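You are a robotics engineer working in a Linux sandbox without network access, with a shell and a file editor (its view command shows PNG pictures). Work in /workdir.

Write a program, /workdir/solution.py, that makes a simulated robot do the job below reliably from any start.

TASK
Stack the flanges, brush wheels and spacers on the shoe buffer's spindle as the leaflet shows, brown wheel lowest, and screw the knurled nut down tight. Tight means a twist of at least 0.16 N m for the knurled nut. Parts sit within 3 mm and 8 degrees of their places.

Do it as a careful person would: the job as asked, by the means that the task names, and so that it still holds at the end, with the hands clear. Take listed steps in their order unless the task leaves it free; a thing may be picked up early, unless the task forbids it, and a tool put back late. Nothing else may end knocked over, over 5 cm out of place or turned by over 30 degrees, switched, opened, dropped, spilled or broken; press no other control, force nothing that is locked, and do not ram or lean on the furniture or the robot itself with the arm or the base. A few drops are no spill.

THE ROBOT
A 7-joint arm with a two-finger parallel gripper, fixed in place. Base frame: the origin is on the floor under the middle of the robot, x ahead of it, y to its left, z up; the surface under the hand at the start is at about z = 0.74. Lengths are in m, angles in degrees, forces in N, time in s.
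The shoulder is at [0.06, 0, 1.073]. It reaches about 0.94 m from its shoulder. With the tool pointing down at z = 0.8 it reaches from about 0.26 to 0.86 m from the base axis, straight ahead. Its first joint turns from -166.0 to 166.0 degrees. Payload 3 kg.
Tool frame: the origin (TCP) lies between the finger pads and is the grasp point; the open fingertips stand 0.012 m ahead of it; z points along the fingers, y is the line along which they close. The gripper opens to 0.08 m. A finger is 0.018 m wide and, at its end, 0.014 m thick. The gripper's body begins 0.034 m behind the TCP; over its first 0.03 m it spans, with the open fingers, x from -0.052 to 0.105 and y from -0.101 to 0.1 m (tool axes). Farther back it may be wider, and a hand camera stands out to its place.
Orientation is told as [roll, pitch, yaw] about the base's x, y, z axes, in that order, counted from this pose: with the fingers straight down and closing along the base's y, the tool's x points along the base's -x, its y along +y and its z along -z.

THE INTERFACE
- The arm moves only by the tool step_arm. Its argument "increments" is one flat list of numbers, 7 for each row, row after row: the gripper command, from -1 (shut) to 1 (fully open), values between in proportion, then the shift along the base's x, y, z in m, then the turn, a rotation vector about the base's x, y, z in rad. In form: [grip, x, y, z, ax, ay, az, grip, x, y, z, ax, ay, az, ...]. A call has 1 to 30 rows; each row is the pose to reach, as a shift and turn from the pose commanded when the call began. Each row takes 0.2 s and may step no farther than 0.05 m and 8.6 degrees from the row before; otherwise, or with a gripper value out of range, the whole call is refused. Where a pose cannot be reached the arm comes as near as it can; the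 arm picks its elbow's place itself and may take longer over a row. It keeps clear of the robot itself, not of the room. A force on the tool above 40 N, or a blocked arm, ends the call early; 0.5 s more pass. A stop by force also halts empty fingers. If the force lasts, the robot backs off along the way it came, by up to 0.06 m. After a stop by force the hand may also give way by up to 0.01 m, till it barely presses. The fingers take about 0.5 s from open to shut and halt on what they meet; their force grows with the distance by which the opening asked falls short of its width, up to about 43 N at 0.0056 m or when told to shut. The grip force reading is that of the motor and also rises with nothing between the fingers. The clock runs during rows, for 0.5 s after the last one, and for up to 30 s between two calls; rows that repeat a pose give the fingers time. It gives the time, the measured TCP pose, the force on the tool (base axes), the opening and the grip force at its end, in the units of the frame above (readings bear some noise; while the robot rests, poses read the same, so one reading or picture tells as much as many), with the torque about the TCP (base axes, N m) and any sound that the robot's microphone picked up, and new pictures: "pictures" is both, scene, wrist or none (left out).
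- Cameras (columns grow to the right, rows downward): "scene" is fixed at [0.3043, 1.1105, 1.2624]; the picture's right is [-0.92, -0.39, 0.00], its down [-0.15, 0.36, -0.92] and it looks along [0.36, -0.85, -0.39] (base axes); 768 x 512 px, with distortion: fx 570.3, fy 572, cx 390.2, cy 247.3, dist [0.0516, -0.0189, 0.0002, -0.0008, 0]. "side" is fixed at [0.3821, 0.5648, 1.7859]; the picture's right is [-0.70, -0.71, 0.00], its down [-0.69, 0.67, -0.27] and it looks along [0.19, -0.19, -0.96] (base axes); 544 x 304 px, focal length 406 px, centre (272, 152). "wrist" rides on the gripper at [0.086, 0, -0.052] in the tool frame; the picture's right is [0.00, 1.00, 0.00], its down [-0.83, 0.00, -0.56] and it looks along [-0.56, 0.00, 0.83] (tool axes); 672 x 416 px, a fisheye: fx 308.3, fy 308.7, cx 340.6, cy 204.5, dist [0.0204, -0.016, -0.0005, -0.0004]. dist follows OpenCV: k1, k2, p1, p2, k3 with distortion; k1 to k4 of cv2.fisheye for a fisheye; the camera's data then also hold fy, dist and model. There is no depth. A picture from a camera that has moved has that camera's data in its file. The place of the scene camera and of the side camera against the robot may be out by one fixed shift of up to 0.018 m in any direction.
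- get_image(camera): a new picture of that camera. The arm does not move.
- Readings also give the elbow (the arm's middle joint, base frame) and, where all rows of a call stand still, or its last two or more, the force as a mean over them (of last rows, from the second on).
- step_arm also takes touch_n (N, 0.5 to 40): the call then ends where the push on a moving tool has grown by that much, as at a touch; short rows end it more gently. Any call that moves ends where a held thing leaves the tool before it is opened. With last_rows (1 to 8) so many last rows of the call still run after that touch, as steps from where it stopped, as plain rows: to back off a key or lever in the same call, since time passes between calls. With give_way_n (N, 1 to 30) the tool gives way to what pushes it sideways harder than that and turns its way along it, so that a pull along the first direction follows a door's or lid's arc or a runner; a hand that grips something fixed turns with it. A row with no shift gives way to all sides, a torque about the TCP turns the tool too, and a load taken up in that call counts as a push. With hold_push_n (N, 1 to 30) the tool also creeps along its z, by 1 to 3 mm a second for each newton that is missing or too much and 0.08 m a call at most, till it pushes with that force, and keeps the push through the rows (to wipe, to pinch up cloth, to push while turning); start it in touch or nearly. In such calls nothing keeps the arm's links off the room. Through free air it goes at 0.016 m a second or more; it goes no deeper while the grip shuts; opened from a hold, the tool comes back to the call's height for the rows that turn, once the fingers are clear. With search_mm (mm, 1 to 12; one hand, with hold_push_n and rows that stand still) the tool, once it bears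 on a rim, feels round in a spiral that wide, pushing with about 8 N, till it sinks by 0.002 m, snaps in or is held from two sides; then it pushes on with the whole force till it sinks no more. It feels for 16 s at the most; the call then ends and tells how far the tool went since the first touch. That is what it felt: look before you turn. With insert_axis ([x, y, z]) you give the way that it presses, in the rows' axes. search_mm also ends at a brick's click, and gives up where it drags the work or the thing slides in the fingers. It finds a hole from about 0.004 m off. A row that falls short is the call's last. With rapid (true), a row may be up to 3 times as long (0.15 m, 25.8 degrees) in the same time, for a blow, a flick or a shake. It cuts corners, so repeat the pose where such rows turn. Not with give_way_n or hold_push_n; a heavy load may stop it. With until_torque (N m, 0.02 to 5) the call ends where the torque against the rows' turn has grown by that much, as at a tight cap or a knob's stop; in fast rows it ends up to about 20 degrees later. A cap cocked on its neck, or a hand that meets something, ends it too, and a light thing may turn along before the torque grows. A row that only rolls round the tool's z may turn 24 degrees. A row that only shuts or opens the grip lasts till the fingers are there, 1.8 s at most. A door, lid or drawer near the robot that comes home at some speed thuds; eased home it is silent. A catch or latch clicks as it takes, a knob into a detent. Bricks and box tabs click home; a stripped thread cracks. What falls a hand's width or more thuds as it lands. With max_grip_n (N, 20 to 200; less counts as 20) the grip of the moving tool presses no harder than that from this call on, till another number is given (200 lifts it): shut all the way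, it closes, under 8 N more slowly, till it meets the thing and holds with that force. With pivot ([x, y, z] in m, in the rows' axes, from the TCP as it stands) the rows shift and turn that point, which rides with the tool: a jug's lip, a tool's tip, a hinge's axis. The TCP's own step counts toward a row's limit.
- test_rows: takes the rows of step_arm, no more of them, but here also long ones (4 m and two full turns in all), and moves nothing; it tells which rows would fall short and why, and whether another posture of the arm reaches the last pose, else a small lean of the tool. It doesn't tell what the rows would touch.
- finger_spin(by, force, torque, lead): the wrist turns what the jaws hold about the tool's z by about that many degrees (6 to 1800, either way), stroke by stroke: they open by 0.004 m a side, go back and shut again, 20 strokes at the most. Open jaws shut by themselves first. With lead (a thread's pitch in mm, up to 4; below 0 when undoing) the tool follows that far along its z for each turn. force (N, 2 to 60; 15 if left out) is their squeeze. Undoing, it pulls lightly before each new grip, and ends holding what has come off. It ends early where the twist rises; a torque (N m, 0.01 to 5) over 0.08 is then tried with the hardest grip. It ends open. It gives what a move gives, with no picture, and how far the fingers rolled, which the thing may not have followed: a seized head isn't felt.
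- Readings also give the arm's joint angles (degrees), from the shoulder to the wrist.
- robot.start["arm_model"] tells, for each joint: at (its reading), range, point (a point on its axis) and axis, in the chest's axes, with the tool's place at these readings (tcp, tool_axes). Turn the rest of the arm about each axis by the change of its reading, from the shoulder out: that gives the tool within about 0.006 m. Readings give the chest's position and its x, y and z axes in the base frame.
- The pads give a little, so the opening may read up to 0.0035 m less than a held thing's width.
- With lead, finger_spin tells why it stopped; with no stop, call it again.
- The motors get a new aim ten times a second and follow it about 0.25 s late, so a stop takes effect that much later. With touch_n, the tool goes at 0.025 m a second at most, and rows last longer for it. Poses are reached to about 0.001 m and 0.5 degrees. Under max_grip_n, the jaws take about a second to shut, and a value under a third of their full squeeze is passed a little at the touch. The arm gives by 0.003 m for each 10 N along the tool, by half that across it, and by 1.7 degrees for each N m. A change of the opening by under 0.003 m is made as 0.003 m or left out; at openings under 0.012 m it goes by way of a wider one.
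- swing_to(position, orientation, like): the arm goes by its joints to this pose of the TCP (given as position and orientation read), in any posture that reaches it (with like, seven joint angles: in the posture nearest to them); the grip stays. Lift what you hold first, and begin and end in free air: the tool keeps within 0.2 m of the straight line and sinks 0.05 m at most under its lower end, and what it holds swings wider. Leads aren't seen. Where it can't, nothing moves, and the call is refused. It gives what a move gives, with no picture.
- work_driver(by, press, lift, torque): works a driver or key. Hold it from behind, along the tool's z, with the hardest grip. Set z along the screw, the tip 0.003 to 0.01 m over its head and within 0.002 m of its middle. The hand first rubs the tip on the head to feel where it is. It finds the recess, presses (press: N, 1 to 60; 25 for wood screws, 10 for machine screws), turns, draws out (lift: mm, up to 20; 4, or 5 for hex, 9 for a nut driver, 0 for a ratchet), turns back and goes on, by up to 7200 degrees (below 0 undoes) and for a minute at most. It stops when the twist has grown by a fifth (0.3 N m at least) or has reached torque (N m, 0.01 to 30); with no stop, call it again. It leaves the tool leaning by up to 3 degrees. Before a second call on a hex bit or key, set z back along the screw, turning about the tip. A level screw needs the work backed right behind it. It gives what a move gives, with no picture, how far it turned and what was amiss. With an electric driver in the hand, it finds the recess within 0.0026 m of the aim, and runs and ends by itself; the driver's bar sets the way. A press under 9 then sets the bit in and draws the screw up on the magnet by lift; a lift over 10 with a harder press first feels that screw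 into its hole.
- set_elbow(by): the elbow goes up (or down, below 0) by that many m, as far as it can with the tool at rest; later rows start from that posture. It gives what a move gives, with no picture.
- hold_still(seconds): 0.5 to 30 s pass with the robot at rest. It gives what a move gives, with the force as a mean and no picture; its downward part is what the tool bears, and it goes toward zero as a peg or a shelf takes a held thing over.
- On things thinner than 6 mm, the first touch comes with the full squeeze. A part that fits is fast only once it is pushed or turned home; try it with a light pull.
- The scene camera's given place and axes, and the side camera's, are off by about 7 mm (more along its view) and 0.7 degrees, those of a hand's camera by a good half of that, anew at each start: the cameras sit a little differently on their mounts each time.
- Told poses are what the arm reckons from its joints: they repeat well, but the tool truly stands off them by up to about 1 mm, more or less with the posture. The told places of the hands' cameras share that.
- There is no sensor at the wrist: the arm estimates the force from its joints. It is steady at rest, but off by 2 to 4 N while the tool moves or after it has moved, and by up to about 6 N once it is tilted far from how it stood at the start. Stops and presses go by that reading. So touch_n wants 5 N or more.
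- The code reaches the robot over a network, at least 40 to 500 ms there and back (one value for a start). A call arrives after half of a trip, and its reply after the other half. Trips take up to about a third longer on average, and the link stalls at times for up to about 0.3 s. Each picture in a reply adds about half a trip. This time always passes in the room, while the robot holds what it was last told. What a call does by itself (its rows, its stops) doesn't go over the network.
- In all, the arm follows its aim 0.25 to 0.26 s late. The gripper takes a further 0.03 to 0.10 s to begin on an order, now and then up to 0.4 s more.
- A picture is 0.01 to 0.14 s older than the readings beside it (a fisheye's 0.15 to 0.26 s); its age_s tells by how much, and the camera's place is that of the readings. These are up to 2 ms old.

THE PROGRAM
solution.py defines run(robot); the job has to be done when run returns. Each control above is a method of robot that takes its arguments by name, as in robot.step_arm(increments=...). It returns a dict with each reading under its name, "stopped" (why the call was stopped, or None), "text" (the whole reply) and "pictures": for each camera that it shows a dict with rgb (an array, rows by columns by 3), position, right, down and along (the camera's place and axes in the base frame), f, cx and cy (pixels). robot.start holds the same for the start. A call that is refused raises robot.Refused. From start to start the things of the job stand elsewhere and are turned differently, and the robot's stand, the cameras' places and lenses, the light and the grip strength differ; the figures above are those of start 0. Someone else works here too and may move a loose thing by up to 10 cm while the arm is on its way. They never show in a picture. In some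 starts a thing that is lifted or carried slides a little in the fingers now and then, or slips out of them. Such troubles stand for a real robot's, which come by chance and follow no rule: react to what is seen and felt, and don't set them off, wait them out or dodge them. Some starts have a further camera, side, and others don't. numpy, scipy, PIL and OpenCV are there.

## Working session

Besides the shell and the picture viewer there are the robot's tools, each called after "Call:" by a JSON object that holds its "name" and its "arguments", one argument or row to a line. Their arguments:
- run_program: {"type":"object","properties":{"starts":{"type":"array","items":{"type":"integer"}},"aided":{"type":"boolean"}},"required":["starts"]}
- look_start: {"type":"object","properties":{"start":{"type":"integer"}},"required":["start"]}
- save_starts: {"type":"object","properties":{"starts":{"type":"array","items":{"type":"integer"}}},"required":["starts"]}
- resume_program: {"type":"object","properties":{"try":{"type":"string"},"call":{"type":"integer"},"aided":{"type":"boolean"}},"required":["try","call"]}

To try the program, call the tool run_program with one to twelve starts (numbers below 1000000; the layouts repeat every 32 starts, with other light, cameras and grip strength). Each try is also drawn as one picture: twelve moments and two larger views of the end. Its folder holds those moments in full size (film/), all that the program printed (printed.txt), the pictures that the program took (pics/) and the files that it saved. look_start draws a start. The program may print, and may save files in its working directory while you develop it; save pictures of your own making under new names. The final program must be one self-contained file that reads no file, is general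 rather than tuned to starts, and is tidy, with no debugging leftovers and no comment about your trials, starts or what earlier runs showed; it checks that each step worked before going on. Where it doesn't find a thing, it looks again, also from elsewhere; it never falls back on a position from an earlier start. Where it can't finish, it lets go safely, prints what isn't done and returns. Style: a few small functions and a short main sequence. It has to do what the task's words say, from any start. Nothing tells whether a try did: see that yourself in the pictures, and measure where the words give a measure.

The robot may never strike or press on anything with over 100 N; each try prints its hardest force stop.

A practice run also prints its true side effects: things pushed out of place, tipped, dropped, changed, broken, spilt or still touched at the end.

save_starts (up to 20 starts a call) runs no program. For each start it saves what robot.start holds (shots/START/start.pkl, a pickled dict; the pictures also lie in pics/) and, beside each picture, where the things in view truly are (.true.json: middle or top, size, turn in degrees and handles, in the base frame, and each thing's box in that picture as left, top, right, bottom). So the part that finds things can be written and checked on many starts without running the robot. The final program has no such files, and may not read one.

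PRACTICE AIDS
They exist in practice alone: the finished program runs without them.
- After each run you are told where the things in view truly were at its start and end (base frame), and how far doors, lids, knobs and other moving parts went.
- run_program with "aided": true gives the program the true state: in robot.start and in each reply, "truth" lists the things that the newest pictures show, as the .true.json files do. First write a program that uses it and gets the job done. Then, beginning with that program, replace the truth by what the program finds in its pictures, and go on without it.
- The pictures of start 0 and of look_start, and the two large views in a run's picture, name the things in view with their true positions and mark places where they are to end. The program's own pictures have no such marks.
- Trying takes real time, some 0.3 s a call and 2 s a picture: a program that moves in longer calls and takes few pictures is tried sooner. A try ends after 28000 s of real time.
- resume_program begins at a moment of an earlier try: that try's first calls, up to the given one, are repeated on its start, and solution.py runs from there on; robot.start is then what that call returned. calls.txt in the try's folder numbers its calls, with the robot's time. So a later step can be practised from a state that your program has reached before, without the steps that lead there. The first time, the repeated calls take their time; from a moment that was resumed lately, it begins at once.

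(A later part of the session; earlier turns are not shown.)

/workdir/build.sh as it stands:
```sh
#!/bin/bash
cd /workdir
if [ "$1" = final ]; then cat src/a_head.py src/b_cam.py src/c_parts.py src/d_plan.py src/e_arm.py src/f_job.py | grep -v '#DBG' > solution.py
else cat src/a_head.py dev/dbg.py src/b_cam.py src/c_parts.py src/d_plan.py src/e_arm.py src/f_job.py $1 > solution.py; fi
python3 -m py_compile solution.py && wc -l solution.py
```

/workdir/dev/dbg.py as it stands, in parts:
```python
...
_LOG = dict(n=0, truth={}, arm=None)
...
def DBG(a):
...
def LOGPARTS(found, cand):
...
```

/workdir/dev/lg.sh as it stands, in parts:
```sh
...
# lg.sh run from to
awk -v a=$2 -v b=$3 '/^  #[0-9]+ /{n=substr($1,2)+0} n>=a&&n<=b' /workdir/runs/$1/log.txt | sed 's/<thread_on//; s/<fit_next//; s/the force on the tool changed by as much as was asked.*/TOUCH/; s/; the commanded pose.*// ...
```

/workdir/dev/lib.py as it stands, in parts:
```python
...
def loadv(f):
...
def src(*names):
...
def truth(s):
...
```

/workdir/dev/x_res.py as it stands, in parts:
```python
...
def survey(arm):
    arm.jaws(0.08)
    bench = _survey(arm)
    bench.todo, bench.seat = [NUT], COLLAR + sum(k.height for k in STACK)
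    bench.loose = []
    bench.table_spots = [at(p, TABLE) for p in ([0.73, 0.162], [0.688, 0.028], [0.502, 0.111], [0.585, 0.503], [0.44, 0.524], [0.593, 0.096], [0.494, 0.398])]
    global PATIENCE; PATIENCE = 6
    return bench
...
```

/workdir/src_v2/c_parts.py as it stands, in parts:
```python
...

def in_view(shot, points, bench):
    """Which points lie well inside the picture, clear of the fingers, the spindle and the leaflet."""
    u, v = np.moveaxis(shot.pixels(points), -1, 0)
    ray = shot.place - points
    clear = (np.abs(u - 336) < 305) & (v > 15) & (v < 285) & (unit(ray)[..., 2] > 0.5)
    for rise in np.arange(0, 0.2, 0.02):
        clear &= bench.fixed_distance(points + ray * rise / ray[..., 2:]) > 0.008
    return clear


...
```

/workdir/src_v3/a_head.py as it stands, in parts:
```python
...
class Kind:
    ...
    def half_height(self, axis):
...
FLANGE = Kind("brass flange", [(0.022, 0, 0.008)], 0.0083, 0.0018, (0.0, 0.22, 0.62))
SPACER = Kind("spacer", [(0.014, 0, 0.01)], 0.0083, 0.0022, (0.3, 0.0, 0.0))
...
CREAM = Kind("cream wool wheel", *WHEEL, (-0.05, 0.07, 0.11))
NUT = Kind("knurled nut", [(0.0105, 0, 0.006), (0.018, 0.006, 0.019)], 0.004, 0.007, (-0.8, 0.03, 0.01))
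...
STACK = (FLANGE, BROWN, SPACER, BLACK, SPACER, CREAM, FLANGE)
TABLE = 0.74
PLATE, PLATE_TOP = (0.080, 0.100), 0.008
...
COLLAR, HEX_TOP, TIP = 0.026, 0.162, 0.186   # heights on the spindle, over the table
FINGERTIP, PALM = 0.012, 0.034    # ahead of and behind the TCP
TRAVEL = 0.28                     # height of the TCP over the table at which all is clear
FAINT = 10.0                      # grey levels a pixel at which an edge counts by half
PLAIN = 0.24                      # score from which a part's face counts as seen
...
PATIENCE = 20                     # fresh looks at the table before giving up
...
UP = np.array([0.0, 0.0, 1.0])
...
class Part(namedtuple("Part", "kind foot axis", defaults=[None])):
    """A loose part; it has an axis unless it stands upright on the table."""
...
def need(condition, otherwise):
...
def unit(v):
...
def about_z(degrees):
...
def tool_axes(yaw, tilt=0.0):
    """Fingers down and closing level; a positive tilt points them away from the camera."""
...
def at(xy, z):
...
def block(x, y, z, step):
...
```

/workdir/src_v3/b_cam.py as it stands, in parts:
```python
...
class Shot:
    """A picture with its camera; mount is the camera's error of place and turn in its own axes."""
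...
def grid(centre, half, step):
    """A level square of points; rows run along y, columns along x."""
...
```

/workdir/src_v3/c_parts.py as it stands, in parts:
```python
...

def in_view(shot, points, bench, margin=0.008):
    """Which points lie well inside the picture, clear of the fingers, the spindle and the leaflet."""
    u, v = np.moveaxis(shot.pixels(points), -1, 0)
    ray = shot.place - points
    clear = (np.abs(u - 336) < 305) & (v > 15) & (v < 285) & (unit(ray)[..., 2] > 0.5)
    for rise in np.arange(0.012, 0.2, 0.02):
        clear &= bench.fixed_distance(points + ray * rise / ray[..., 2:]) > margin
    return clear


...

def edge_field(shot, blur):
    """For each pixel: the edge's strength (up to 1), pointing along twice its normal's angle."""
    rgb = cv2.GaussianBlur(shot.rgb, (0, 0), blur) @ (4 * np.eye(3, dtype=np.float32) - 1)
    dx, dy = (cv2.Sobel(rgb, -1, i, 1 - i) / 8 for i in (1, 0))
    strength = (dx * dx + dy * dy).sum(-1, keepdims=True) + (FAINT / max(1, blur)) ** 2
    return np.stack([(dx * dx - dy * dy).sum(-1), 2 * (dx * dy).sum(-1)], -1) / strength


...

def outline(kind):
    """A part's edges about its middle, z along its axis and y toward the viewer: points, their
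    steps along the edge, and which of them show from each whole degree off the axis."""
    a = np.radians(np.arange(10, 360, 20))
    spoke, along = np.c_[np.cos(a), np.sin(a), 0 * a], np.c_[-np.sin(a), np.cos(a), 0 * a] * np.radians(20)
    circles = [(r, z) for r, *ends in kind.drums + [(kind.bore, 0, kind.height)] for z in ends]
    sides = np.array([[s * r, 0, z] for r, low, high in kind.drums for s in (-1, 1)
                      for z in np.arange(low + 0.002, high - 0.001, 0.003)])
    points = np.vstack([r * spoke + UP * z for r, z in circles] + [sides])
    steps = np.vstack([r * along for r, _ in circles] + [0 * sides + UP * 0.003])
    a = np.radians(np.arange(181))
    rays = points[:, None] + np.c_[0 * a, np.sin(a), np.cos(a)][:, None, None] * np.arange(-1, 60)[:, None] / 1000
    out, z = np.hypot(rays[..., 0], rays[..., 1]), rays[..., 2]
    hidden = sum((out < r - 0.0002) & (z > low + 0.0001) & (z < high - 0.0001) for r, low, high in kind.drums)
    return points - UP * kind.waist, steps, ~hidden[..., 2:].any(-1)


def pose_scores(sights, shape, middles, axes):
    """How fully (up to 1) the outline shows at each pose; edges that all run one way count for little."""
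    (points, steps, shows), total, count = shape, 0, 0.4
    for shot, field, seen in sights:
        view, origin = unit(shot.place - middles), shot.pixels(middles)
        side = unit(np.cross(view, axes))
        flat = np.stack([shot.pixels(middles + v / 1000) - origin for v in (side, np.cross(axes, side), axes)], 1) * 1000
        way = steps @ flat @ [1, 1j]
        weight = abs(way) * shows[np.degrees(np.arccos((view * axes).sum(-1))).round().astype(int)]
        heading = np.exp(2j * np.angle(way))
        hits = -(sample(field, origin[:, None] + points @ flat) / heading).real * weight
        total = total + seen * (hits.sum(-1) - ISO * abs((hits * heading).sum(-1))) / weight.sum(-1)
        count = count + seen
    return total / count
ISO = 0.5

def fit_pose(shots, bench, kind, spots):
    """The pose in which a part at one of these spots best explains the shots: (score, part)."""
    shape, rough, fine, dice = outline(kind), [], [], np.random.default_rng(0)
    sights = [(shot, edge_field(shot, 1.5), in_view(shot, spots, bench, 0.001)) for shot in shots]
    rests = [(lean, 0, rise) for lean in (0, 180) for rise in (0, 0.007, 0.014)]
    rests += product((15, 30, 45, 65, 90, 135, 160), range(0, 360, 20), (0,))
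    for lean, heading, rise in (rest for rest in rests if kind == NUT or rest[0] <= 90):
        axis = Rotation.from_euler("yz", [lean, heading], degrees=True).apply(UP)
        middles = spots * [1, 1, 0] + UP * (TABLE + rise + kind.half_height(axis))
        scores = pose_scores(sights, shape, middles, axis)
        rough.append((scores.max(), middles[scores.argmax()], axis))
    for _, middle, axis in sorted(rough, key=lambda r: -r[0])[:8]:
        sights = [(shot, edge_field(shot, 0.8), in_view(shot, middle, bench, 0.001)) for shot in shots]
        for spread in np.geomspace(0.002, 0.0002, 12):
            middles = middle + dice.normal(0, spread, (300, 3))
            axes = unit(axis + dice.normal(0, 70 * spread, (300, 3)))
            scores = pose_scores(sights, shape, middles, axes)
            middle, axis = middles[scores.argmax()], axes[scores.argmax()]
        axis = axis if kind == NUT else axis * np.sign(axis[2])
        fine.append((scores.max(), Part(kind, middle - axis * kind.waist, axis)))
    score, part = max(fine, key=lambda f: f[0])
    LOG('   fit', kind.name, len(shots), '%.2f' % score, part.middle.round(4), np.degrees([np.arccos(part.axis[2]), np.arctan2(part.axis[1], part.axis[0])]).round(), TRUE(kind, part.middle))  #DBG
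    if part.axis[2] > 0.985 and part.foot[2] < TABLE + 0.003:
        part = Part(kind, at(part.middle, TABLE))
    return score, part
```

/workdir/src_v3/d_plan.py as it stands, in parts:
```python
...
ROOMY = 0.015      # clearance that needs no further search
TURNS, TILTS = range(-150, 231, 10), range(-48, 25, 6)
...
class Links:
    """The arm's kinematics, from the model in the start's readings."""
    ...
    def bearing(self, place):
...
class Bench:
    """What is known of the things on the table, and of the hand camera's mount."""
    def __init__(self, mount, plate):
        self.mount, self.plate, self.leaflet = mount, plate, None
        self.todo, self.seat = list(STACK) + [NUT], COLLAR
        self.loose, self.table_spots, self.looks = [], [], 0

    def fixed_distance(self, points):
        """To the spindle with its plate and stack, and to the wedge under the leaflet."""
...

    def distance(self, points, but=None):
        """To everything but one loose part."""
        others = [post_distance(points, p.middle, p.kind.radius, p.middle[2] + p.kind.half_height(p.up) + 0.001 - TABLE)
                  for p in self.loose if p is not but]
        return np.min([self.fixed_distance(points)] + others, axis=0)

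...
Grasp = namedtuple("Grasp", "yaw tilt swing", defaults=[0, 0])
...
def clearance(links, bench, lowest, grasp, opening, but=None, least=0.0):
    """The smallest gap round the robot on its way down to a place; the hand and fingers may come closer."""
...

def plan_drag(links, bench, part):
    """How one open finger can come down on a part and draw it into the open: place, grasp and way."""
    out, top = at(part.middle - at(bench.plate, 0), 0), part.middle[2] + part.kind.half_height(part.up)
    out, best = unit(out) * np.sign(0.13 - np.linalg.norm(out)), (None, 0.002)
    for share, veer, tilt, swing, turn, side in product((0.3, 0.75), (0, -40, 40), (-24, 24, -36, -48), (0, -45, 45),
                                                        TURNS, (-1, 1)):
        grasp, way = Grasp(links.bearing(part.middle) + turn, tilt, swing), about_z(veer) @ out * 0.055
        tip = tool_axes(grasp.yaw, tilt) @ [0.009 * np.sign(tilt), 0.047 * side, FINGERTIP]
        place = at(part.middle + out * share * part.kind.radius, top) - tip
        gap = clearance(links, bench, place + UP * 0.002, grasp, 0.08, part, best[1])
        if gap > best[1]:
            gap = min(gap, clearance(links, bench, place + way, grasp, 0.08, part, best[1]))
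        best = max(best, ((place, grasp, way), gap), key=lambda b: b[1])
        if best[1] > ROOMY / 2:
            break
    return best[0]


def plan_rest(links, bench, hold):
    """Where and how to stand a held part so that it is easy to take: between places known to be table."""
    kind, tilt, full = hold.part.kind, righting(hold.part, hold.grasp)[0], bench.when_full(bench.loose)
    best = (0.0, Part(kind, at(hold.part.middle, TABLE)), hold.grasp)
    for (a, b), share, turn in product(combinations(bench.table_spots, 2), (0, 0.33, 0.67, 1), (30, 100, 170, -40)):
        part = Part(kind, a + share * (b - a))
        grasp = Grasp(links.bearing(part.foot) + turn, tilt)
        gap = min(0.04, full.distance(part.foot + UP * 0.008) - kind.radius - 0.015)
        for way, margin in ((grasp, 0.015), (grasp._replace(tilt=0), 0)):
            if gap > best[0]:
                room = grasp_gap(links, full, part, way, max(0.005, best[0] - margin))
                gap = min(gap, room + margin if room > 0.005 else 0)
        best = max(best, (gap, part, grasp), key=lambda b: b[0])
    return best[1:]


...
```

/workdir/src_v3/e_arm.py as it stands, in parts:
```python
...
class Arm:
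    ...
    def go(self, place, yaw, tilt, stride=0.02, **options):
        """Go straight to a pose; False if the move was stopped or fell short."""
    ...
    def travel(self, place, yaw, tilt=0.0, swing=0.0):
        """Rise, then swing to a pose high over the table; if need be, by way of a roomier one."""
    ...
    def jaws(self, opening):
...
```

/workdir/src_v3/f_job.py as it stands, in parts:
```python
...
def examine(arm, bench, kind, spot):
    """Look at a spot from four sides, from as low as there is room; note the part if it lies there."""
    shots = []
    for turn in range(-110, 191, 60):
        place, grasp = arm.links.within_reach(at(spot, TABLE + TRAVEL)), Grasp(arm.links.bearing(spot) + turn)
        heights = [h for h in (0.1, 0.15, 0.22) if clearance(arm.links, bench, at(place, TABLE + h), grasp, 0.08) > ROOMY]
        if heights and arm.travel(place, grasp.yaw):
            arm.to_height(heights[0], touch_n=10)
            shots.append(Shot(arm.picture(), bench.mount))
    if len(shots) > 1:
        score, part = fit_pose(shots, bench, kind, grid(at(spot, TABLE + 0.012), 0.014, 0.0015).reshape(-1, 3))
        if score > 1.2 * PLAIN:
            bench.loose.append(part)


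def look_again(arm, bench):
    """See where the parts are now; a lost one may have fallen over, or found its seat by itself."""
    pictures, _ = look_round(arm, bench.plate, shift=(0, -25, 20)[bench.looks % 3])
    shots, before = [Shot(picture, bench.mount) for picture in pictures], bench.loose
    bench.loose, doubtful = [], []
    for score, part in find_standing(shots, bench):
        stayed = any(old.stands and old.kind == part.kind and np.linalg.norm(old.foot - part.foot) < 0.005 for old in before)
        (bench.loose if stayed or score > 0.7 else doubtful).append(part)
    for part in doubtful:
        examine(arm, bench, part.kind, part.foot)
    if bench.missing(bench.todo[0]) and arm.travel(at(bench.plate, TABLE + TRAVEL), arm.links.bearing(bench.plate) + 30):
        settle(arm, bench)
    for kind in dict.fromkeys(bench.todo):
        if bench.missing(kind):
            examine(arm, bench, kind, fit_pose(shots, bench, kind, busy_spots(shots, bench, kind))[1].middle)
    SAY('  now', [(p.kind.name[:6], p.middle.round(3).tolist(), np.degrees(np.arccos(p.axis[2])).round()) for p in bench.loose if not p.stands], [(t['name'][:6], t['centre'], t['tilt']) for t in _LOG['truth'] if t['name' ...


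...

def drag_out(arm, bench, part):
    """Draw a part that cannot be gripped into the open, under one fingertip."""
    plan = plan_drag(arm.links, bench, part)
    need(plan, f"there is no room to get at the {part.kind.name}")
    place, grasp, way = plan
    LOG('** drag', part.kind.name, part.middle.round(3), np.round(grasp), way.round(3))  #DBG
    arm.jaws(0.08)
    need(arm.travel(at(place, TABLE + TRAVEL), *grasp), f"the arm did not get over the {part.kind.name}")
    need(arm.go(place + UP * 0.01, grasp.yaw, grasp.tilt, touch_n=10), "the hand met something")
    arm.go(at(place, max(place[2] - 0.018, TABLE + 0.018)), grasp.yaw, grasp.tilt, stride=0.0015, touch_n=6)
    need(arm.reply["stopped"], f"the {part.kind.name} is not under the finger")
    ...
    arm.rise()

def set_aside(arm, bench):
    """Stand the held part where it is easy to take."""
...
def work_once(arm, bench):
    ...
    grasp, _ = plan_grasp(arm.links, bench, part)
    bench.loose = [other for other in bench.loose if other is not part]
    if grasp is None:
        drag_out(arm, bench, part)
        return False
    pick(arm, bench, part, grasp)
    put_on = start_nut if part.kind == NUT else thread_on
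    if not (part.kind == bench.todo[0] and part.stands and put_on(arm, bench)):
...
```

```bash
cd /workdir && python3 - <<'E'
import re
p='src/c_parts.py'; s=open(p).read()
i=s.index('def edge_field'); 
new='''def edge_field(shot, bench, blur):
    """For each pixel: the edge's strength (up to 1), pointing along twice its normal's angle, and
    whether the pixel is clear of the fingers, the stack and the leaflet."""
    rgb = cv2.GaussianBlur(shot.rgb, (0, 0), blur) @ (4 * np.eye(3, dtype=np.float32) - 1)
    dx, dy = (cv2.Sobel(rgb, -1, i, 1 - i) / 8 for i in (1, 0))
    strength = (dx * dx + dy * dy).sum(-1) + (FAINT / max(1, blur)) ** 2
    clear = np.zeros_like(strength)
    clear[15:285, 31:641] = 1
    for body in bench.screens():
        pixels = shot.pixels(body)
        pixels = pixels[np.abs(pixels).max(-1) < 1000].astype(np.int32)
        if len(pixels):
            cv2.fillConvexPoly(clear, cv2.convexHull(pixels), 0)
    return np.dstack([(dx * dx - dy * dy).sum(-1) / strength, 2 * (dx * dy).sum(-1) / strength, clear]) * clear[..., None]


def sample(field, uv):
    values = cv2.remap(field, uv.astype(np.float32), None, cv2.INTER_LINEAR)
    return values[..., 0] + 1j * values[..., 1], values[..., 2]


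def busy_spots(shots, bench, kind):
    """The places at which edges run every way, but for those of known parts and those searched in vain."""
    step = 0.003
    points, total, count = grid(at(bench.plate, TABLE + 0.012), 0.54, step), 0, 1
    for shot in shots:
        edges, seen = sample(edge_field(shot, bench, 1.2), shot.pixels(points))
        means = cv2.GaussianBlur(np.dstack([abs(edges), edges.real, edges.imag]), (0, 0), 0.6 * kind.radius / step)
        seen = seen * (unit(shot.place - points)[..., 2] > 0.5)
        total, count = total + seen * (means[..., 0] - np.hypot(means[..., 1], means[..., 2])), count + seen
    busy = total / count * (bench.fixed_distance(points) > 0.003)
    for middle, radius in [(p.middle, p.kind.radius + 0.004) for p in bench.loose] + [(v, 0.04) for v in bench.vain[-3:]]:
        busy[np.linalg.norm(points[..., :2] - middle[:2], axis=-1) < radius] = 0
    return points.reshape(-1, 3)[np.argsort(-busy.ravel())[:1500]]

'''
j=s.index('def outline'); k=s.index('def pose_scores')
tail='''def pose_scores(sights, shape, middles, axes):
    """How fully (up to 1) the outline shows at each pose; edges that all run one way count for little."""
    (points, steps, shows), total, count = shape, 0, 0.4
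    for shot, field in sights:
        view, origin = unit(shot.place - middles), shot.pixels(middles)
        side = unit(np.cross(view, axes))
        flat = np.stack([shot.pixels(middles + v / 1000) - origin for v in (side, np.cross(axes, side), axes)], 1) * 1000
        way = steps @ flat @ [1, 1j]
        weight = abs(way) * shows[np.degrees(np.arccos((view * axes).sum(-1))).round().astype(int)]
        weight *= (view[:, 2:] > 0.5) / (weight.sum(-1, keepdims=True) + 1e-9)
        heading, (edges, seen) = np.exp(2j * np.angle(way)), sample(field, origin[:, None] + points @ flat)
        hits = -(edges / heading).real * weight
        total = total + hits.sum(-1) - abs((hits * heading).sum(-1)) / 2
        count = count + (seen * weight).sum(-1)
    return total / count


def fit_pose(shots, bench, kind, spots):
    """The pose in which a part at one of these spots best explains the shots: (score, part)."""
    shape, rough, fine, dice = outline(kind), [], [], np.random.default_rng(0)
    sights = [(shot, edge_field(shot, bench, 1.5)) for shot in shots]
    rests = [(lean, 0, rise) for lean in (0, 180) for rise in (0, 0.007, 0.014)]
    rests += product((15, 30, 45, 65, 90, 135, 160), range(0, 360, 20), (0, PLATE_TOP))
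    for lean, heading, rise in (rest for rest in rests if kind == NUT or rest[0] <= 90):
        axis = Rotation.from_euler("yz", [lean, heading], degrees=True).apply(UP)
        middles = spots * [1, 1, 0] + UP * (TABLE + rise + kind.half_height(axis))
        scores = pose_scores(sights, shape, middles, axis)
        rough.append((scores.max(), middles[scores.argmax()], axis))
    sights = [(shot, edge_field(shot, bench, 0.8)) for shot in shots]
    for _, middle, axis in sorted(rough, key=lambda r: -r[0])[:8]:
        for spread in np.geomspace(0.002, 0.0002, 12):
            middles = middle + dice.normal(0, spread, (300, 3))
            axes = unit(axis + dice.normal(0, 70 * spread, (300, 3)))
            scores = pose_scores(sights, shape, middles, axes)
            middle, axis = middles[scores.argmax()], axes[scores.argmax()]
        axis = axis if kind == NUT else axis * np.sign(axis[2])
        fine.append((scores.max(), Part(kind, middle - axis * kind.waist, axis)))
'''
m=s.index('    score, part = max(fine')
s=s[:i]+new+'\n'+s[j:k]+tail+s[m:]
s=s.replace('def in_view(shot, points, bench, margin=0.008):','def in_view(shot, points, bench):').replace('> margin\n','> 0.008\n')
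open(p,'w').write(s)
p='src/d_plan.py'; s=open(p).read()
s=s.replace("self.loose, self.table_spots, self.looks = [], [], 0","self.loose, self.table_spots, self.vain, self.looks = [], [], [], 0")
s=s.replace('''    def distance(self, points, but=None):''','''    def screens(self):
        """Points all over the stack, and all over the leaflet."""
        round_ = block((-1, 1), (-1, 1), (COLLAR, self.seat + 0.002), 0.3)
        round_[:, :2] = unit(round_[:, :2]) * (0.03 if self.seat > 0.05 else 0.022)
        foot, heading, half_width = self.leaflet
        sheet = block((-0.006, 0.13), (-half_width, half_width), (0, 0), 0.02) @ [[1, 0, 2.1], [0, 1, 0], [0, 0, 0]]
        return round_ + at(self.plate, TABLE), sheet @ about_z(heading).T + foot

    def distance(self, points, but=None):''')
open(p,'w').write(s)
E
cat > dev/t24.py <<'E'
import sys,time; sys.path.insert(0,'/workdir/dev')
from lib import *
exec(src('a_head.py','b_cam.py','c_parts.py','d_plan.py'))
def LOG(*a): print(*a,end=' ')
TRUE=lambda *a:''; LOGPARTS=lambda *a:0
K={k.name:k for k in STACK+(NUT,)}
def load(run,last,n):
    vs=[loadv('/workdir/runs/%s/v%03d.pkl'%(run,i)) for i in range(last-n+1,last+1)]
    b=vs[-1]['bench']; bench=Bench(b['mount'],b['plate']); bench.leaflet=b['leaflet']; bench.seat=b['seat']
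    return vs,bench,[Shot(v['picture'],bench.mount) for v in vs]
def far(run,last,kind):
    vs,bench,shots=load(run,last,7)
    tr={tuple(t['centre']):t for v in vs for t in v['truth']}.values()
    bench.loose=[Part(K[t['name']],at(t['centre'],TABLE)) for t in tr if t['name'] in K and t['tilt']==0 and t['centre'][2]<0.76]
    t0=time.time(); print(run,last,end=' ')
    fit_pose(shots,bench,kind,busy_spots(shots,bench,kind))
    print([(t['centre'],t['tilt']) for t in tr if t['name']==kind.name and t['tilt']],round(time.time()-t0))
def near(run,last,n,kind,spot):
    vs,bench,shots=load(run,last,n)
    t0=time.time(); print(run,last,end=' ')
    fit_pose(shots,bench,kind,grid(at(spot,TABLE+0.012),0.014,0.0015).reshape(-1,3)); print(round(time.time()-t0))
if __name__=='__main__':
  if 'far' in sys.argv:
    for a in (('010_start7',81,NUT),('010_start7',89,NUT),('010_start8',71,SPACER),('010_start8',78,SPACER),('014_start6',66,NUT),('014_start6',78,NUT),('014_start6',90,NUT),('016_start6',6,NUT),('016_start6',20,NUT),('016_start6',34,NUT)): far(*a)
  else:
    for a in (('014_start6',71,4,NUT,(.59,.312)),('014_start6',83,4,NUT,(.593,.312)),('014_start6',107,4,NUT,(.597,.299)),('016_start6',69,6,NUT,(.599,.302)),('014_start6',95,4,NUT,(.224,.228)),('016_start6',13,6,NUT,(.23,.227)),('016_start6',27,6,NUT,(.874,.237)),('014_start12',25,4,FLANGE,(.652,.181)),('014_start12',29,4,SPACER,(.836,.384)),('014_start10',89,4,NUT,(.555,-.017)),('014_start2',35,4,SPACER,(.69,.566)),('014_start0',70,4,CREAM,(.66,.379))): near(*a)
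E
(python3 dev/t24.py far > /tmp/a.txt 2>&1 &) ; python3 dev/t24.py; sleep 45; cat /tmp/a.txt
```

```text
014_start6 71    fit knurled nut 4 0.32 [0.5918 0.3023 0.7653] [15. 44.]  4
014_start6 83    fit knurled nut 4 0.33 [0.5912 0.3021 0.7668] [ 18. 136.]  4
014_start6 107    fit knurled nut 4 0.30 [0.5919 0.3034 0.7643] [  9. -13.]  4
016_start6 69    fit knurled nut 6 0.35 [0.5913 0.3022 0.7649] [16. 98.]  5
014_start6 95    fit knurled nut 4 0.20 [0.2096 0.2234 0.7553] [ 91. 106.]  4
016_start6 13    fit knurled nut 6 0.14 [0.2156 0.2104 0.7651] [53. 77.]  6
016_start6 27    fit knurled nut 6 0.08 [0.8906 0.2276 0.7678] [101. 154.]  6
014_start12 25    fit brass flange 4 0.82 [0.6518 0.1812 0.7516] [ 20. 175.]  2
014_start12 29    fit spacer 4 0.00 [0.8381 0.3805 0.7584] [ 63. 149.]  2
014_start10 89    fit knurled nut 4 0.36 [ 0.5549 -0.0174  0.7515] [  3. -39.]  4
014_start2 35    fit spacer 4 0.41 [0.6897 0.5663 0.7443] [ 1. 22.]  3
014_start0 70    fit cream wool wheel 4 0.41 [0.662  0.3796 0.761 ] [ 1. 13.]  4
```

```bash
sleep 100; cat /tmp/a.txt
```

```text
(no output)
```

```bash
sleep 60; cat /tmp/a.txt; ps aux | grep t24 | head
```

```text
010_start7 81    fit knurled nut 7 0.40 [0.6522 0.3348 0.7541] [ 44. 168.]  [([0.65, 0.336, 0.757], 90)] 24
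010_start7 89    fit knurled nut 7 0.47 [0.6509 0.3351 0.7583] [ 78. 151.]  [([0.65, 0.336, 0.757], 90)] 24
010_start8 71    fit spacer 7 0.58 [0.4594 0.4973 0.7501] [ 20. 137.]  [([0.461, 0.498, 0.75], 26)] 12
010_start8 78    fit spacer 7 0.63 [0.4595 0.4972 0.7501] [ 21. 145.]  [([0.461, 0.498, 0.75], 26)] 12
014_start6 66    fit knurled nut 7 0.39 [0.5921 0.3025 0.7628] [ 37. 136.]  [([0.592, 0.307, 0.765], 90)] 24
014_start6 78    fit knurled nut 7 0.36 [0.5919 0.3028 0.7639] [ 30. 144.]  [([0.592, 0.307, 0.765], 90)] 24
014_start6 90    fit knurled nut 7 0.38 [0.5925 0.3031 0.7649] [  52. -126.]  [([0.592, 0.307, 0.765], 90)] 25
016_start6 6    fit knurled nut 7 0.39 [0.5921 0.3026 0.7654] [  50. -128.]  [([0.592, 0.307, 0.765], 90)] 24
016_start6 20    fit knurled nut 7 0.37 [0.592  0.3025 0.762 ] [ 30. 134.]  [([0.592, 0.307, 0.765], 90)] 25
016_start6 34    fit knurled nut 7 0.35 [0.5921 0.3031 0.7633] [ 30. 144.]  [([0.592, 0.307, 0.765], 90)] 25
agent     4919  0.0  0.0   4320  2584 ?        S    06:23   0:00 grep t24
```

```bash
cd /workdir && python3 - <<'E'
p='src/f_job.py'; s=open(p).read()
old=s[s.index('    if len(shots) > 1:\n        score, part = fit_pose'):s.index('def look_again')]
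s=s.replace(old,'''    score, part = fit_pose(shots, bench, kind, grid(spot, 0.014, 0.0015).reshape(-1, 3)) if len(shots) > 1 else (0, None)
    if score > 1.1 * PLAIN:
        bench.loose.append(part)
    else:
        bench.vain.append(spot)


''')
s=s.replace("            look_again(arm, bench)\n                sure = True","            look_again(arm, bench)\n                sure = True")
s=s.replace('''    bench.loose = [other for other in bench.loose if other is not part]
''','''    bench.loose, bench.vain = [other for other in bench.loose if other is not part], []
''')
s=s.replace('"""Look at a spot from four sides,','"""Look at a spot from all sides,')
open(p,'w').write(s)
E
./build.sh dev/x_res.py
```

```text
1088 solution.py
```

Call:
{"name": "resume_program", "arguments": {
  "try": "014_start6",
  "call": 203,
  "aided": true
}}

```text
start 6: the program ran to its end; ended at 1123 s after 289 calls; force stops 1, the hardest at 40 N; side effects: none; picture: runs/017_start6/film.png
truly, at the start (base frame, m): brass flange middle [0.73, 0.162, 0.744], turned -81.0 degrees; brown brush wheel middle [0.688, 0.028, 0.758], turned 6.0 degrees; spacer middle [0.502, 0.111, 0.745], turned 179.0 degrees; black brush wheel middle [0.585, 0.503, 0.758], turned -123.0 degrees; spacer middle [0.44, 0.524, 0.745], turned 36.0 degrees; cream wool wheel middle [0.593, 0.096, 0.758], turned -3.0 degrees; brass flange middle [0.687, 0.293, 0.744], turned -58.0 degrees; knurled nut middle [0.494, 0.398, 0.749], turned 52.0 degrees
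truly, at the end (base frame, m): brass flange middle [0.59, 0.271, 0.906], turned -67.0 degrees; brown brush wheel middle [0.59, 0.27, 0.792], turned 30.0 degrees; spacer middle [0.59, 0.27, 0.815], turned -167.0 degrees; black brush wheel middle [0.59, 0.27, 0.838], turned -151.0 degrees; spacer middle [0.59, 0.27, 0.861], turned 12.0 degrees; cream wool wheel middle [0.59, 0.27, 0.884], turned 31.0 degrees; brass flange middle [0.59, 0.27, 0.77], turned -57.0 degrees; knurled nut middle [0.607, 0.329, 0.753], turned 35.0 degrees; leaflet middle [0.935, 0.342, 0.873], turned -87.0 degrees
Looking again: the knurled nut is not to be seen
  now [('knurle', [0.592, 0.302, 0.765], np.float64(16.0))] [('knurle', [0.592, 0.307, 0.765], 90)] missing []
  now [('knurle', [0.591, 0.333, 0.756], np.float64(31.0))] [('knurle', [0.592, 0.331, 0.753], 33)] missing []
  now [('knurle', [0.602, 0.332, 0.756], np.float64(35.0))] [('knurle', [0.602, 0.33, 0.753], 36)] missing []
  now [('knurle', [0.603, 0.332, 0.756], np.float64(38.0))] [('knurle', [0.603, 0.329, 0.753], 37)] missing []
  now [('knurle', [0.607, 0.333, 0.755], np.float64(29.0))] [('knurle', [0.608, 0.331, 0.753], 31)] missing []
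  now [('knurle', [0.606, 0.332, 0.756], np.float64(37.0))] [('knurle', [0.607, 0.329, 0.753], 38)] missing []
Not fitted: ['knurled nut']
```

```bash
cd /workdir; grep -nE '^\*\* |^   fit|^   held' runs/017_start6/log.txt | cut -c1-190; grep -E 'drag_out|pick|set_aside' runs/017_start6/log.txt | sed 's/the force on the tool changed by as much as was asked.*/TOUCH/; s/; the commanded pose.*//; s/q=\[[^]]*\]//' | cut -c1-230 | head -60
```

```text
3:** the knurled nut is not to be seen call 2 pic 0 at [0.534 0.443 1.02 ]
33:   fit knurled nut 7 0.37 [0.5915 0.3021 0.7654] [ 18. 162.] true c=[0.592, 0.307, 0.765] z=[0.742, 0.789] yaw=-1.0 tilt=90
64:   fit knurled nut 6 0.36 [0.5917 0.3022 0.7653] [16. 42.] true c=[0.592, 0.307, 0.765] z=[0.742, 0.789] yaw=-1.0 tilt=90
65:**   now [('knurle', [0.592, 0.302, 0.765], np.float64(16.0))] [('knurle', [0.592, 0.307, 0.765], 90)] missing []
66:** drag knurled nut [0.592 0.302 0.765] [ 80. -48.   0.] [0.004 0.055 0.   ]
129:   fit knurled nut 6 0.47 [0.5913 0.3329 0.756 ] [31. 87.] true c=[0.592, 0.331, 0.753] z=[0.732, 0.775] yaw=33.0 tilt=33
130:**   now [('knurle', [0.591, 0.333, 0.756], np.float64(31.0))] [('knurle', [0.592, 0.331, 0.753], 33)] missing []
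131:** drag knurled nut [0.591 0.333 0.756] [ 42. -24.   0.] [0.002 0.055 0.   ]
194:   fit knurled nut 6 0.42 [0.6016 0.3323 0.756 ] [ 35. 107.] true c=[0.602, 0.33, 0.753] z=[0.731, 0.776] yaw=44.0 tilt=36
195:**   now [('knurle', [0.602, 0.332, 0.756], np.float64(35.0))] [('knurle', [0.602, 0.33, 0.753], 36)] missing []
196:** drag knurled nut [0.602 0.332 0.756] [ 32. -24.   0.] [0.011 0.054 0.   ]
234:   fit knurled nut 7 0.46 [0.604  0.332  0.7555] [ 37. 103.] true c=[0.603, 0.329, 0.753] z=[0.731, 0.776] yaw=41.0 tilt=37
265:   fit knurled nut 6 0.43 [0.6028 0.3315 0.7559] [38. 98.] true c=[0.603, 0.329, 0.753] z=[0.731, 0.776] yaw=41.0 tilt=37
266:**   now [('knurle', [0.603, 0.332, 0.756], np.float64(38.0))] [('knurle', [0.603, 0.329, 0.753], 37)] missing []
267:** drag knurled nut [0.603 0.332 0.756] [ 31. -24.   0.] [0.012 0.054 0.   ]
305:   fit knurled nut 7 0.48 [0.6078 0.3333 0.7557] [ 28. 101.] true c=[0.608, 0.331, 0.753] z=[0.732, 0.774] yaw=37.0 tilt=31
336:   fit knurled nut 6 0.46 [0.6072 0.3327 0.7553] [29. 87.] true c=[0.608, 0.331, 0.753] z=[0.732, 0.774] yaw=37.0 tilt=31
337:**   now [('knurle', [0.607, 0.333, 0.755], np.float64(29.0))] [('knurle', [0.608, 0.331, 0.753], 31)] missing []
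338:** drag knurled nut [0.607 0.333 0.755] [ 31. -24.   0.] [0.015 0.053 0.   ]
376:   fit knurled nut 7 0.45 [0.6073 0.3322 0.7535] [35. 93.] true c=[0.607, 0.329, 0.753] z=[0.731, 0.776] yaw=35.0 tilt=38
407:   fit knurled nut 6 0.43 [0.6062 0.3315 0.7555] [37. 88.] true c=[0.607, 0.329, 0.753] z=[0.731, 0.776] yaw=35.0 tilt=38
408:**   now [('knurle', [0.606, 0.332, 0.756], np.float64(37.0))] [('knurle', [0.607, 0.329, 0.753], 38)] missing []
  #45 492 jaws<drag_out<work_once p=[0.5913, 0.3021, 0.9596] y=-140.4 t=0.1 F=[0.0, 0.2, 0.2] Tz=-0.02 w=0.0801 g=0  
  #47 498 swing<travel<drag_out p=[0.547, 0.3269, 1.0204] y=79.6 t=-47.9 F=[-1.2, 1.2, -4.3] Tz=-0.02 w=0.0801 g=0  
  #48 507 go<drag_out<work_once p=[0.5465, 0.3267, 0.8009] y=79.6 t=-47.9 F=[-0.3, 1.6, -1.5] Tz=0.03 w=0.0801 g=0  
  #49 510 go<drag_out<work_once p=[0.5473, 0.3275, 0.7916] y=79.7 t=-47.9 F=[0.0, 1.4, -0.3] Tz=0.03 w=0.0801 g=0  stopped in row 10: TOUCH
  #50 516 go<drag_out<work_once p=[0.5433, 0.3438, 0.7567] y=79.5 t=-48.3 F=[-1.4, 2.4, -3.6] Tz=-0.02 w=0.0801 g=0  
  #91 595 jaws<drag_out<work_once p=[0.5905, 0.3322, 0.9599] y=-138.2 t=-0.2 F=[-1.2, 0.7, 0.4] Tz=-0.13 w=0.0801 g=0  
  #93 601 swing<travel<drag_out p=[0.5574, 0.3702, 1.02] y=42.3 t=-24.2 F=[0.6, 0.3, -2.4] Tz=0.03 w=0.0801 g=0  
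  #94 611 go<drag_out<work_once p=[0.5578, 0.3709, 0.7961] y=41.8 t=-23.7 F=[-1.4, 0.1, -1.0] Tz=0.0 w=0.0801 g=0  
  #95 615 go<drag_out<work_once p=[0.5579, 0.3721, 0.7773] y=41.7 t=-23.6 F=[-0.7, 1.1, -0.2] Tz=0.09 w=0.0799 g=0  stopped in row 17: TOUCH
  #96 621 go<drag_out<work_once p=[0.5495, 0.415, 0.7552] y=42.1 t=-24.5 F=[-9.3, -13.9, 17.2] Tz=-0.08 w=0.0799 g=0  
  #137 709 jaws<drag_out<work_once p=[0.6019, 0.3337, 0.8903] y=-138.4 t=-0.2 F=[-1.0, -0.6, 0.0] Tz=-0.08 w=0.0801 g=0  
  #139 717 swing<travel<drag_out p=[0.5752, 0.3757, 1.0201] y=31.5 t=-23.8 F=[0.2, 0.5, -2.5] Tz=-0.06 w=0.0801 g=0  
  #140 726 go<drag_out<work_once p=[0.5751, 0.3763, 0.7964] y=31.5 t=-24.2 F=[0.2, 1.5, -1.4] Tz=0.04 w=0.0801 g=0  
  #141 730 go<drag_out<work_once p=[0.5764, 0.376, 0.7798] y=31.5 t=-24.2 F=[-1.0, 0.0, -1.7] Tz=-0.03 w=0.0801 g=0  stopped in row 14: TOUCH
  #142 736 go<drag_out<work_once p=[0.573, 0.421, 0.7549] y=31.8 t=-24.2 F=[-9.3, -10.3, 16.6] Tz=0.09 w=0.0799 g=0  
  #187 849 jaws<drag_out<work_once p=[0.6039, 0.3319, 0.9598] y=-138.7 t=0.1 F=[0.5, 1.4, 0.1] Tz=-0.1 w=0.0801 g=0  
  #189 856 swing<travel<drag_out p=[0.577, 0.375, 1.0199] y=31.4 t=-23.9 F=[0.3, 0.8, -3.9] Tz=-0.04 w=0.0801 g=0  
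  #190 866 go<drag_out<work_once p=[0.5763, 0.3754, 0.7967] y=31.4 t=-24.1 F=[-0.7, 1.9, -0.9] Tz=0.03 w=0.0801 g=0  
  #191 869 go<drag_out<work_once p=[0.5769, 0.3753, 0.7798] y=31.4 t=-24.1 F=[-0.2, 0.5, -0.1] Tz=0.09 w=0.0801 g=0  stopped in row 14: TOUCH
  #192 876 go<drag_out<work_once p=[0.5755, 0.419, 0.7552] y=31.3 t=-24.2 F=[-11.3, -11.4, 16.7] Tz=-0.05 w=0.0799 g=0  
  #237 989 jaws<drag_out<work_once p=[0.6083, 0.3337, 0.9596] y=-138.5 t=0.1 F=[-0.1, 2.4, -0.4] Tz=-0.03 w=0.0801 g=0  
  #239 996 swing<travel<drag_out p=[0.5816, 0.3762, 1.0198] y=31.4 t=-23.8 F=[0.7, -0.1, -5.2] Tz=-0.01 w=0.0801 g=0  
  #240 1006 go<drag_out<work_once p=[0.5816, 0.3765, 0.7938] y=31.4 t=-24.3 F=[-0.2, 1.5, -2.8] Tz=0.02 w=0.0801 g=0  
  #241 1009 go<drag_out<work_once p=[0.5816, 0.3768, 0.7786] y=31.4 t=-24.3 F=[-0.3, 1.5, -1.3] Tz=-0.09 w=0.0799 g=0  stopped in row 14: TOUCH
  #242 1010 go<drag_out<work_once p=[0.5809, 0.3828, 0.7736] y=31.3 t=-24.0 F=[1.0, 0.8, -2.0] Tz=-0.08 w=0.0799 g=0  stops so far: 1, the hardest at 40 N | stopped in row 6: the force on the tool passed its limit at 40 N (the rea
```

```bash
cd /workdir && python3 - <<'E'
p='src/d_plan.py'; s=open(p).read()
old=s[s.index('def plan_drag'):s.index('def plan_rest')]
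s=s.replace(old,'''def plan_shove(links, bench, part):
    """How one open finger can move a part into the open, from behind it or else from on top of it:
    the TCP's place, the hand's turn and the way."""
    out, top = at(part.middle - at(bench.plate, 0), 0), part.middle[2] + part.kind.half_height(part.up)
    out, radius, best = unit(out) * np.sign(0.13 - np.linalg.norm(out)), part.kind.radius, (None, 0.002)
    ways = [about_z(veer) @ out for veer in (0, -40, 40, -75, 75)]
    touches = [(at(part.middle - way * (radius + 0.016), height), way, None)
               for height in TABLE + np.array([0.003, PLATE_TOP + 0.003]) if height < top - 0.003 for way in ways]
    touches += [(at(part.middle + out * share * radius, top), way, part) for share in (0.3, 0.75) for way in ways[:3]]
    for (touch, way, on), tilt, swing, turn, side in product(touches, (-24, 24, -36, -48), (0, -45, 45), TURNS, (-1, 1)):
        grasp = Grasp(links.bearing(part.middle) + turn, tilt, swing)
        place = touch - tool_axes(grasp.yaw, tilt) @ [0.009 * np.sign(tilt), 0.047 * side, FINGERTIP]
        gap = clearance(links, bench, place, grasp, 0.08, on, best[1])
        if gap > best[1]:
            gap = min(gap, *(clearance(links, bench, place + way * s, grasp, 0.08, part, best[1]) for s in (0.03, 0.065)))
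        dip = min(0.018, top - TABLE - 0.003) if on else 0
        best = max(best, ((place - UP * dip, grasp, way * 0.065), gap), key=lambda b: b[1])
        if best[1] > ROOMY / 2:
            break
    return best[0]


''')
open(p,'w').write(s)
p='src/f_job.py'; s=open(p).read()
old=s[s.index('def drag_out'):s.index('def set_aside')]
s=s.replace(old,'''def shove(arm, part, plan):
    """Move a part that cannot be gripped into the open with one fingertip."""
    need(plan, f"there is no room to get at the {part.kind.name}")
    place, grasp, way = plan
    LOG('** shove', part.kind.name, part.middle.round(3), place.round(3), np.round(grasp), way.round(3))  #DBG
    arm.jaws(0.08)
    need(arm.travel(at(place, TABLE + TRAVEL), *grasp), f"the arm did not get over the {part.kind.name}")
    need(arm.go(place + UP * 0.04, grasp.yaw, grasp.tilt, touch_n=10), "the hand met something")
    behind = arm.go(place, grasp.yaw, grasp.tilt, stride=0.0015, touch_n=6)
    arm.go(arm.place + way, grasp.yaw, grasp.tilt, stride=0.002, **({"touch_n": 15} if behind else {"hold_push_n": 8}))
    arm.rise()


''')
s=s.replace('''    bench.loose, bench.vain = [other for other in bench.loose if other is not part], []
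    if grasp is None:
        drag_out(arm, bench, part)
        return False
''','''    if grasp is None:
        shove(arm, part, plan_shove(arm.links, bench, part))
        return False
    bench.loose, bench.vain = [other for other in bench.loose if other is not part], []
''')
open(p,'w').write(s)
E
cat > dev/t25.py <<'E'
import sys,time; sys.path.insert(0,'/workdir/dev')
from t24 import *
links=Links(pickle.load(open('/workdir/shots/6/start.pkl','rb')))
vs,bench,shots=load('017_start6',20,1)
for mid,lean,head in (((.592,.302,.765),16,42),((.591,.333,.756),31,87),((.607,.333,.755),29,87),((.545,.27,.7605),0,0),((.645,.27,.7525),0,0),((.59,.22,.7605),0,0)):
    ax=Rotation.from_euler('yz',[lean,head],degrees=True).apply(UP)
    part=Part(NUT,np.array(mid)-ax*NUT.waist,ax); bench.loose=[part]
    t0=time.time(); pl=plan_shove(links,bench,part); print(mid, pl and [np.round(v,3) for v in pl], round(time.time()-t0,1))
E
python3 dev/t25.py
```

```text
(0.592, 0.302, 0.765) [array([0.64 , 0.318, 0.773]), array([ 89.58, -48.  ,   0.  ]), array([-0.037,  0.053,  0.   ])] 3.0
(0.591, 0.333, 0.756) [array([0.596, 0.352, 0.766]), array([122.091, -48.   ,   0.   ]), array([0.063, 0.015, 0.   ])] 2.4
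(0.607, 0.333, 0.755) [array([0.619, 0.346, 0.758]), array([101.33, -48.  ,   0.  ]), array([ 0.065, -0.001,  0.   ])] 0.9
(0.545, 0.27, 0.7605) [array([0.535, 0.317, 0.764]), array([189.103, -24.   ,   0.   ]), array([-0.065, -0.002,  0.   ])] 3.3
(0.645, 0.27, 0.7525) [array([0.671, 0.268, 0.766]), array([-45.227, -48.   ,   0.   ]), array([0.018, 0.062, 0.   ])] 4.1
(0.59, 0.22, 0.7605) [array([0.59 , 0.195, 0.766]), array([-47.459, -48.   ,   0.   ]), array([-0.063, -0.018,  0.   ])] 2.5
```

```bash
cd /workdir && sed -i 's/PATIENCE = 6/PATIENCE = 14/' dev/x_res.py && ./build.sh dev/x_res.py
```

```text
1090 solution.py
```

Call:
{"name": "resume_program", "arguments": {
  "try": "014_start6",
  "call": 203,
  "aided": true
}}

```text
start 6: the program ran to its end; ended at 1098 s after 227 calls; force stops 0; side effects: none; picture: runs/018_start6/film.png
truly, at the start (base frame, m): brass flange middle [0.73, 0.162, 0.744], turned -81.0 degrees; brown brush wheel middle [0.688, 0.028, 0.758], turned 6.0 degrees; spacer middle [0.502, 0.111, 0.745], turned 179.0 degrees; black brush wheel middle [0.585, 0.503, 0.758], turned -123.0 degrees; spacer middle [0.44, 0.524, 0.745], turned 36.0 degrees; cream wool wheel middle [0.593, 0.096, 0.758], turned -3.0 degrees; brass flange middle [0.687, 0.293, 0.744], turned -58.0 degrees; knurled nut middle [0.494, 0.398, 0.749], turned 52.0 degrees
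truly, at the end (base frame, m): brass flange middle [0.59, 0.27, 0.906], turned -67.0 degrees; brown brush wheel middle [0.59, 0.27, 0.792], turned 30.0 degrees; spacer middle [0.59, 0.27, 0.815], turned -167.0 degrees; black brush wheel middle [0.59, 0.27, 0.838], turned -151.0 degrees; spacer middle [0.59, 0.27, 0.861], turned 12.0 degrees; cream wool wheel middle [0.59, 0.27, 0.884], turned 31.0 degrees; brass flange middle [0.59, 0.27, 0.77], turned -57.0 degrees; knurled nut middle [0.59, 0.27, 0.92], turned 78.0 degrees; leaflet middle [0.935, 0.342, 0.873], turned -87.0 degrees
Looking again: the knurled nut is not to be seen
  now [('knurle', [0.591, 0.302, 0.764], np.float64(16.0))] [('knurle', [0.592, 0.307, 0.765], 90)] missing []
  now [('knurle', [0.589, 0.333, 0.756], np.float64(31.0))] [('knurle', [0.589, 0.33, 0.753], 33)] missing []
  now [] [] missing []
  now [] [] missing []
The nut stands a twist of 0.44 N m
Not fitted: []
```

```bash
cd /workdir && grep -E '^\*\* ' runs/018_start6/log.txt | cut -c1-150; grep -nE 'slipped|PIC 6[4-9]|PIC 7[0-5]' runs/010_start7/log.txt | cut -c1-150 | head -20; sed -n '1,3p;200,215p' runs/010_start7/calls.txt | cut -c1-150; python3 - <<'E'
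import pickle
b=pickle.load(open('/workdir/runs/010_start7/v075.pkl','rb'))['bench']
print(b)
E
```

```text
** the knurled nut is not to be seen call 2 pic 0 at [0.534 0.443 1.02 ]
**   now [('knurle', [0.591, 0.302, 0.764], np.float64(16.0))] [('knurle', [0.592, 0.307, 0.765], 90)] missing []
** shove knurled nut [0.591 0.302 0.764] [0.546 0.327 0.772] [ 80. -48.   0.] [0.004 0.065 0.   ]
**   now [('knurle', [0.589, 0.333, 0.756], np.float64(31.0))] [('knurle', [0.589, 0.33, 0.753], 33)] missing []
** shove knurled nut [0.589 0.333 0.756] [0.591 0.355 0.766] [132. -36.   0.] [0.063 0.017 0.   ]
**   now [] [] missing []
** pick knurled nut [0.636 0.359 0.74 ] [ 22. -12.   0.] 0.021
** aside knurled nut [0.702 0.072 0.74 ] [ 36. -12.   0.]
**   now [] [] missing []
** pick knurled nut [0.703 0.073 0.74 ] [36.  0.  0.] 0.058
66:** the knurled nut slipped out of the fingers call 39 pic 15 at [0.702 0.53  0.973]
119:** the knurled nut slipped out of the fingers call 66 pic 25 at [0.7   0.53  0.986]
332:  #197 PIC 64 ['picture', 'see_height', 'is_seated']
340:  #202 PIC 65 ['picture', 'see_face', 'pick']
344:  #205 PIC 66 ['picture', 'see_face', 'pick']
347:  #207 PIC 67 ['picture', 'see_face', 'pick']
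354:  #211 PIC 68 ['picture', 'see_height', 'lower_onto']
360:  #216 PIC 69 ['picture', 'see_height', 'is_seated']
368:  #221 PIC 70 ['picture', 'see_face', 'pick']
372:  #224 PIC 71 ['picture', 'see_face', 'pick']
375:  #226 PIC 72 ['picture', 'see_face', 'pick']
382:  #230 PIC 73 ['picture', 'see_height', 'lower_onto']
388:  #235 PIC 74 ['picture', 'see_height', 'is_seated']
396:  #240 PIC 75 ['picture', 'front_view', 'look_round']
1 2.6 s swing_to
2 2.8 s get_image
3 5.1 s swing_to
200 471.5 s swing_to
201 480.4 s step_arm
202 480.6 s get_image
203 482.2 s step_arm
204 485.3 s step_arm
205 485.5 s get_image
206 487.1 s step_arm
207 487.4 s get_image
208 491.0 s step_arm
209 493.4 s swing_to
210 495.7 s step_arm
211 495.9 s get_image
212 497.7 s step_arm
213 503.1 s step_arm
214 504.6 s step_arm
215 506.3 s step_arm
{'plate': array([ 0.57960354,  0.46656483, 44.9814368 ]), 'mount': array([-0.0022613 ,  0.0019461 , -0.00165834, -0.00721218,  0.00111556,
        0.00637607]), 'leaflet': (array([0.7059735 , 0.64998257, 0.74      ]), np.float64(41.981436795903115), np.float64(0.21886453011969842)), 'seat': 0.17, 'loose': []}
```

```bash
cd /workdir && cat > dev/mkres.py <<'E'
import sys,pickle; sys.path.insert(0,'/workdir/dev')
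from lib import *
run,n=sys.argv[1],int(sys.argv[2])
b=pickle.load(open('/workdir/runs/%s/v%03d.pkl'%(run,n),'rb'))['bench']
spots=[t['centre'][:2] for t in truth(int(run.split('start')[1]))]
open('/workdir/dev/x_res.py','w').write('''
def survey(arm):
    arm.jaws(0.08)
    bench = Bench(np.array(%r), np.array(%r)); bench.leaflet = (np.array(%r), %r, %r); _LOG['bench'] = bench
    bench.todo, bench.seat = [NUT], COLLAR + sum(k.height for k in STACK)
    bench.table_spots = [at(p, TABLE) for p in %r]
    global PATIENCE; PATIENCE = 24
    return bench
'''%(b['mount'].tolist(),b['plate'].tolist(),b['leaflet'][0].tolist(),float(b['leaflet'][1]),float(b['leaflet'][2]),spots))
E
python3 dev/mkres.py 010_start7 75 && ./build.sh dev/x_res.py; sed -n '233,241p' runs/010_start7/calls.txt
```

```text
1083 solution.py
233 543.1 s step_arm
234 544.5 s step_arm
235 544.8 s get_image
236 546.5 s step_arm
237 548.0 s step_arm
238 549.3 s step_arm
239 551.1 s swing_to
240 551.3 s get_image
241 553.6 s swing_to
```

Call:
{"name": "resume_program", "arguments": {
  "try": "010_start7",
  "call": 236,
  "aided": true
}}

```text
start 7: the program ran to its end; ended at 1079 s after 133 calls; force stops 0; side effects: none; picture: runs/019_start7/film.png
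truly, at the start (base frame, m): brass flange middle [0.481, 0.358, 0.744], turned -173.0 degrees; brown brush wheel middle [0.855, 0.26, 0.758], turned 148.0 degrees; spacer middle [0.667, 0.369, 0.745], turned -129.0 degrees; black brush wheel middle [0.391, 0.675, 0.758], turned -177.0 degrees; spacer middle [0.408, 0.579, 0.745], turned -61.0 degrees; cream wool wheel middle [0.498, 0.622, 0.758], turned -100.0 degrees; brass flange middle [0.632, 0.285, 0.744], turned -180.0 degrees; knurled nut middle [0.702, 0.533, 0.749], turned 171.0 degrees
truly, at the end (base frame, m): brass flange middle [0.579, 0.467, 0.77], turned -171.0 degrees; brown brush wheel middle [0.58, 0.466, 0.792], turned 135.0 degrees; spacer middle [0.58, 0.466, 0.815], turned -131.0 degrees; black brush wheel middle [0.58, 0.467, 0.838], turned 134.0 degrees; spacer middle [0.58, 0.467, 0.861], turned -80.0 degrees; cream wool wheel middle [0.58, 0.467, 0.884], turned -104.0 degrees; brass flange middle [0.58, 0.467, 0.906], turned -165.0 degrees; knurled nut middle [0.58, 0.467, 0.92], turned -135.0 degrees; leaflet middle [0.765, 0.72, 0.873], turned -48.0 degrees
Looking again: the knurled nut is not to be seen
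  now [('knurle', [0.652, 0.335, 0.759], np.float64(94.0))] [('knurle', [0.65, 0.336, 0.757], 90)] missing []
  now [] [] missing []
The nut stands a twist of 0.48 N m
Not fitted: []
```

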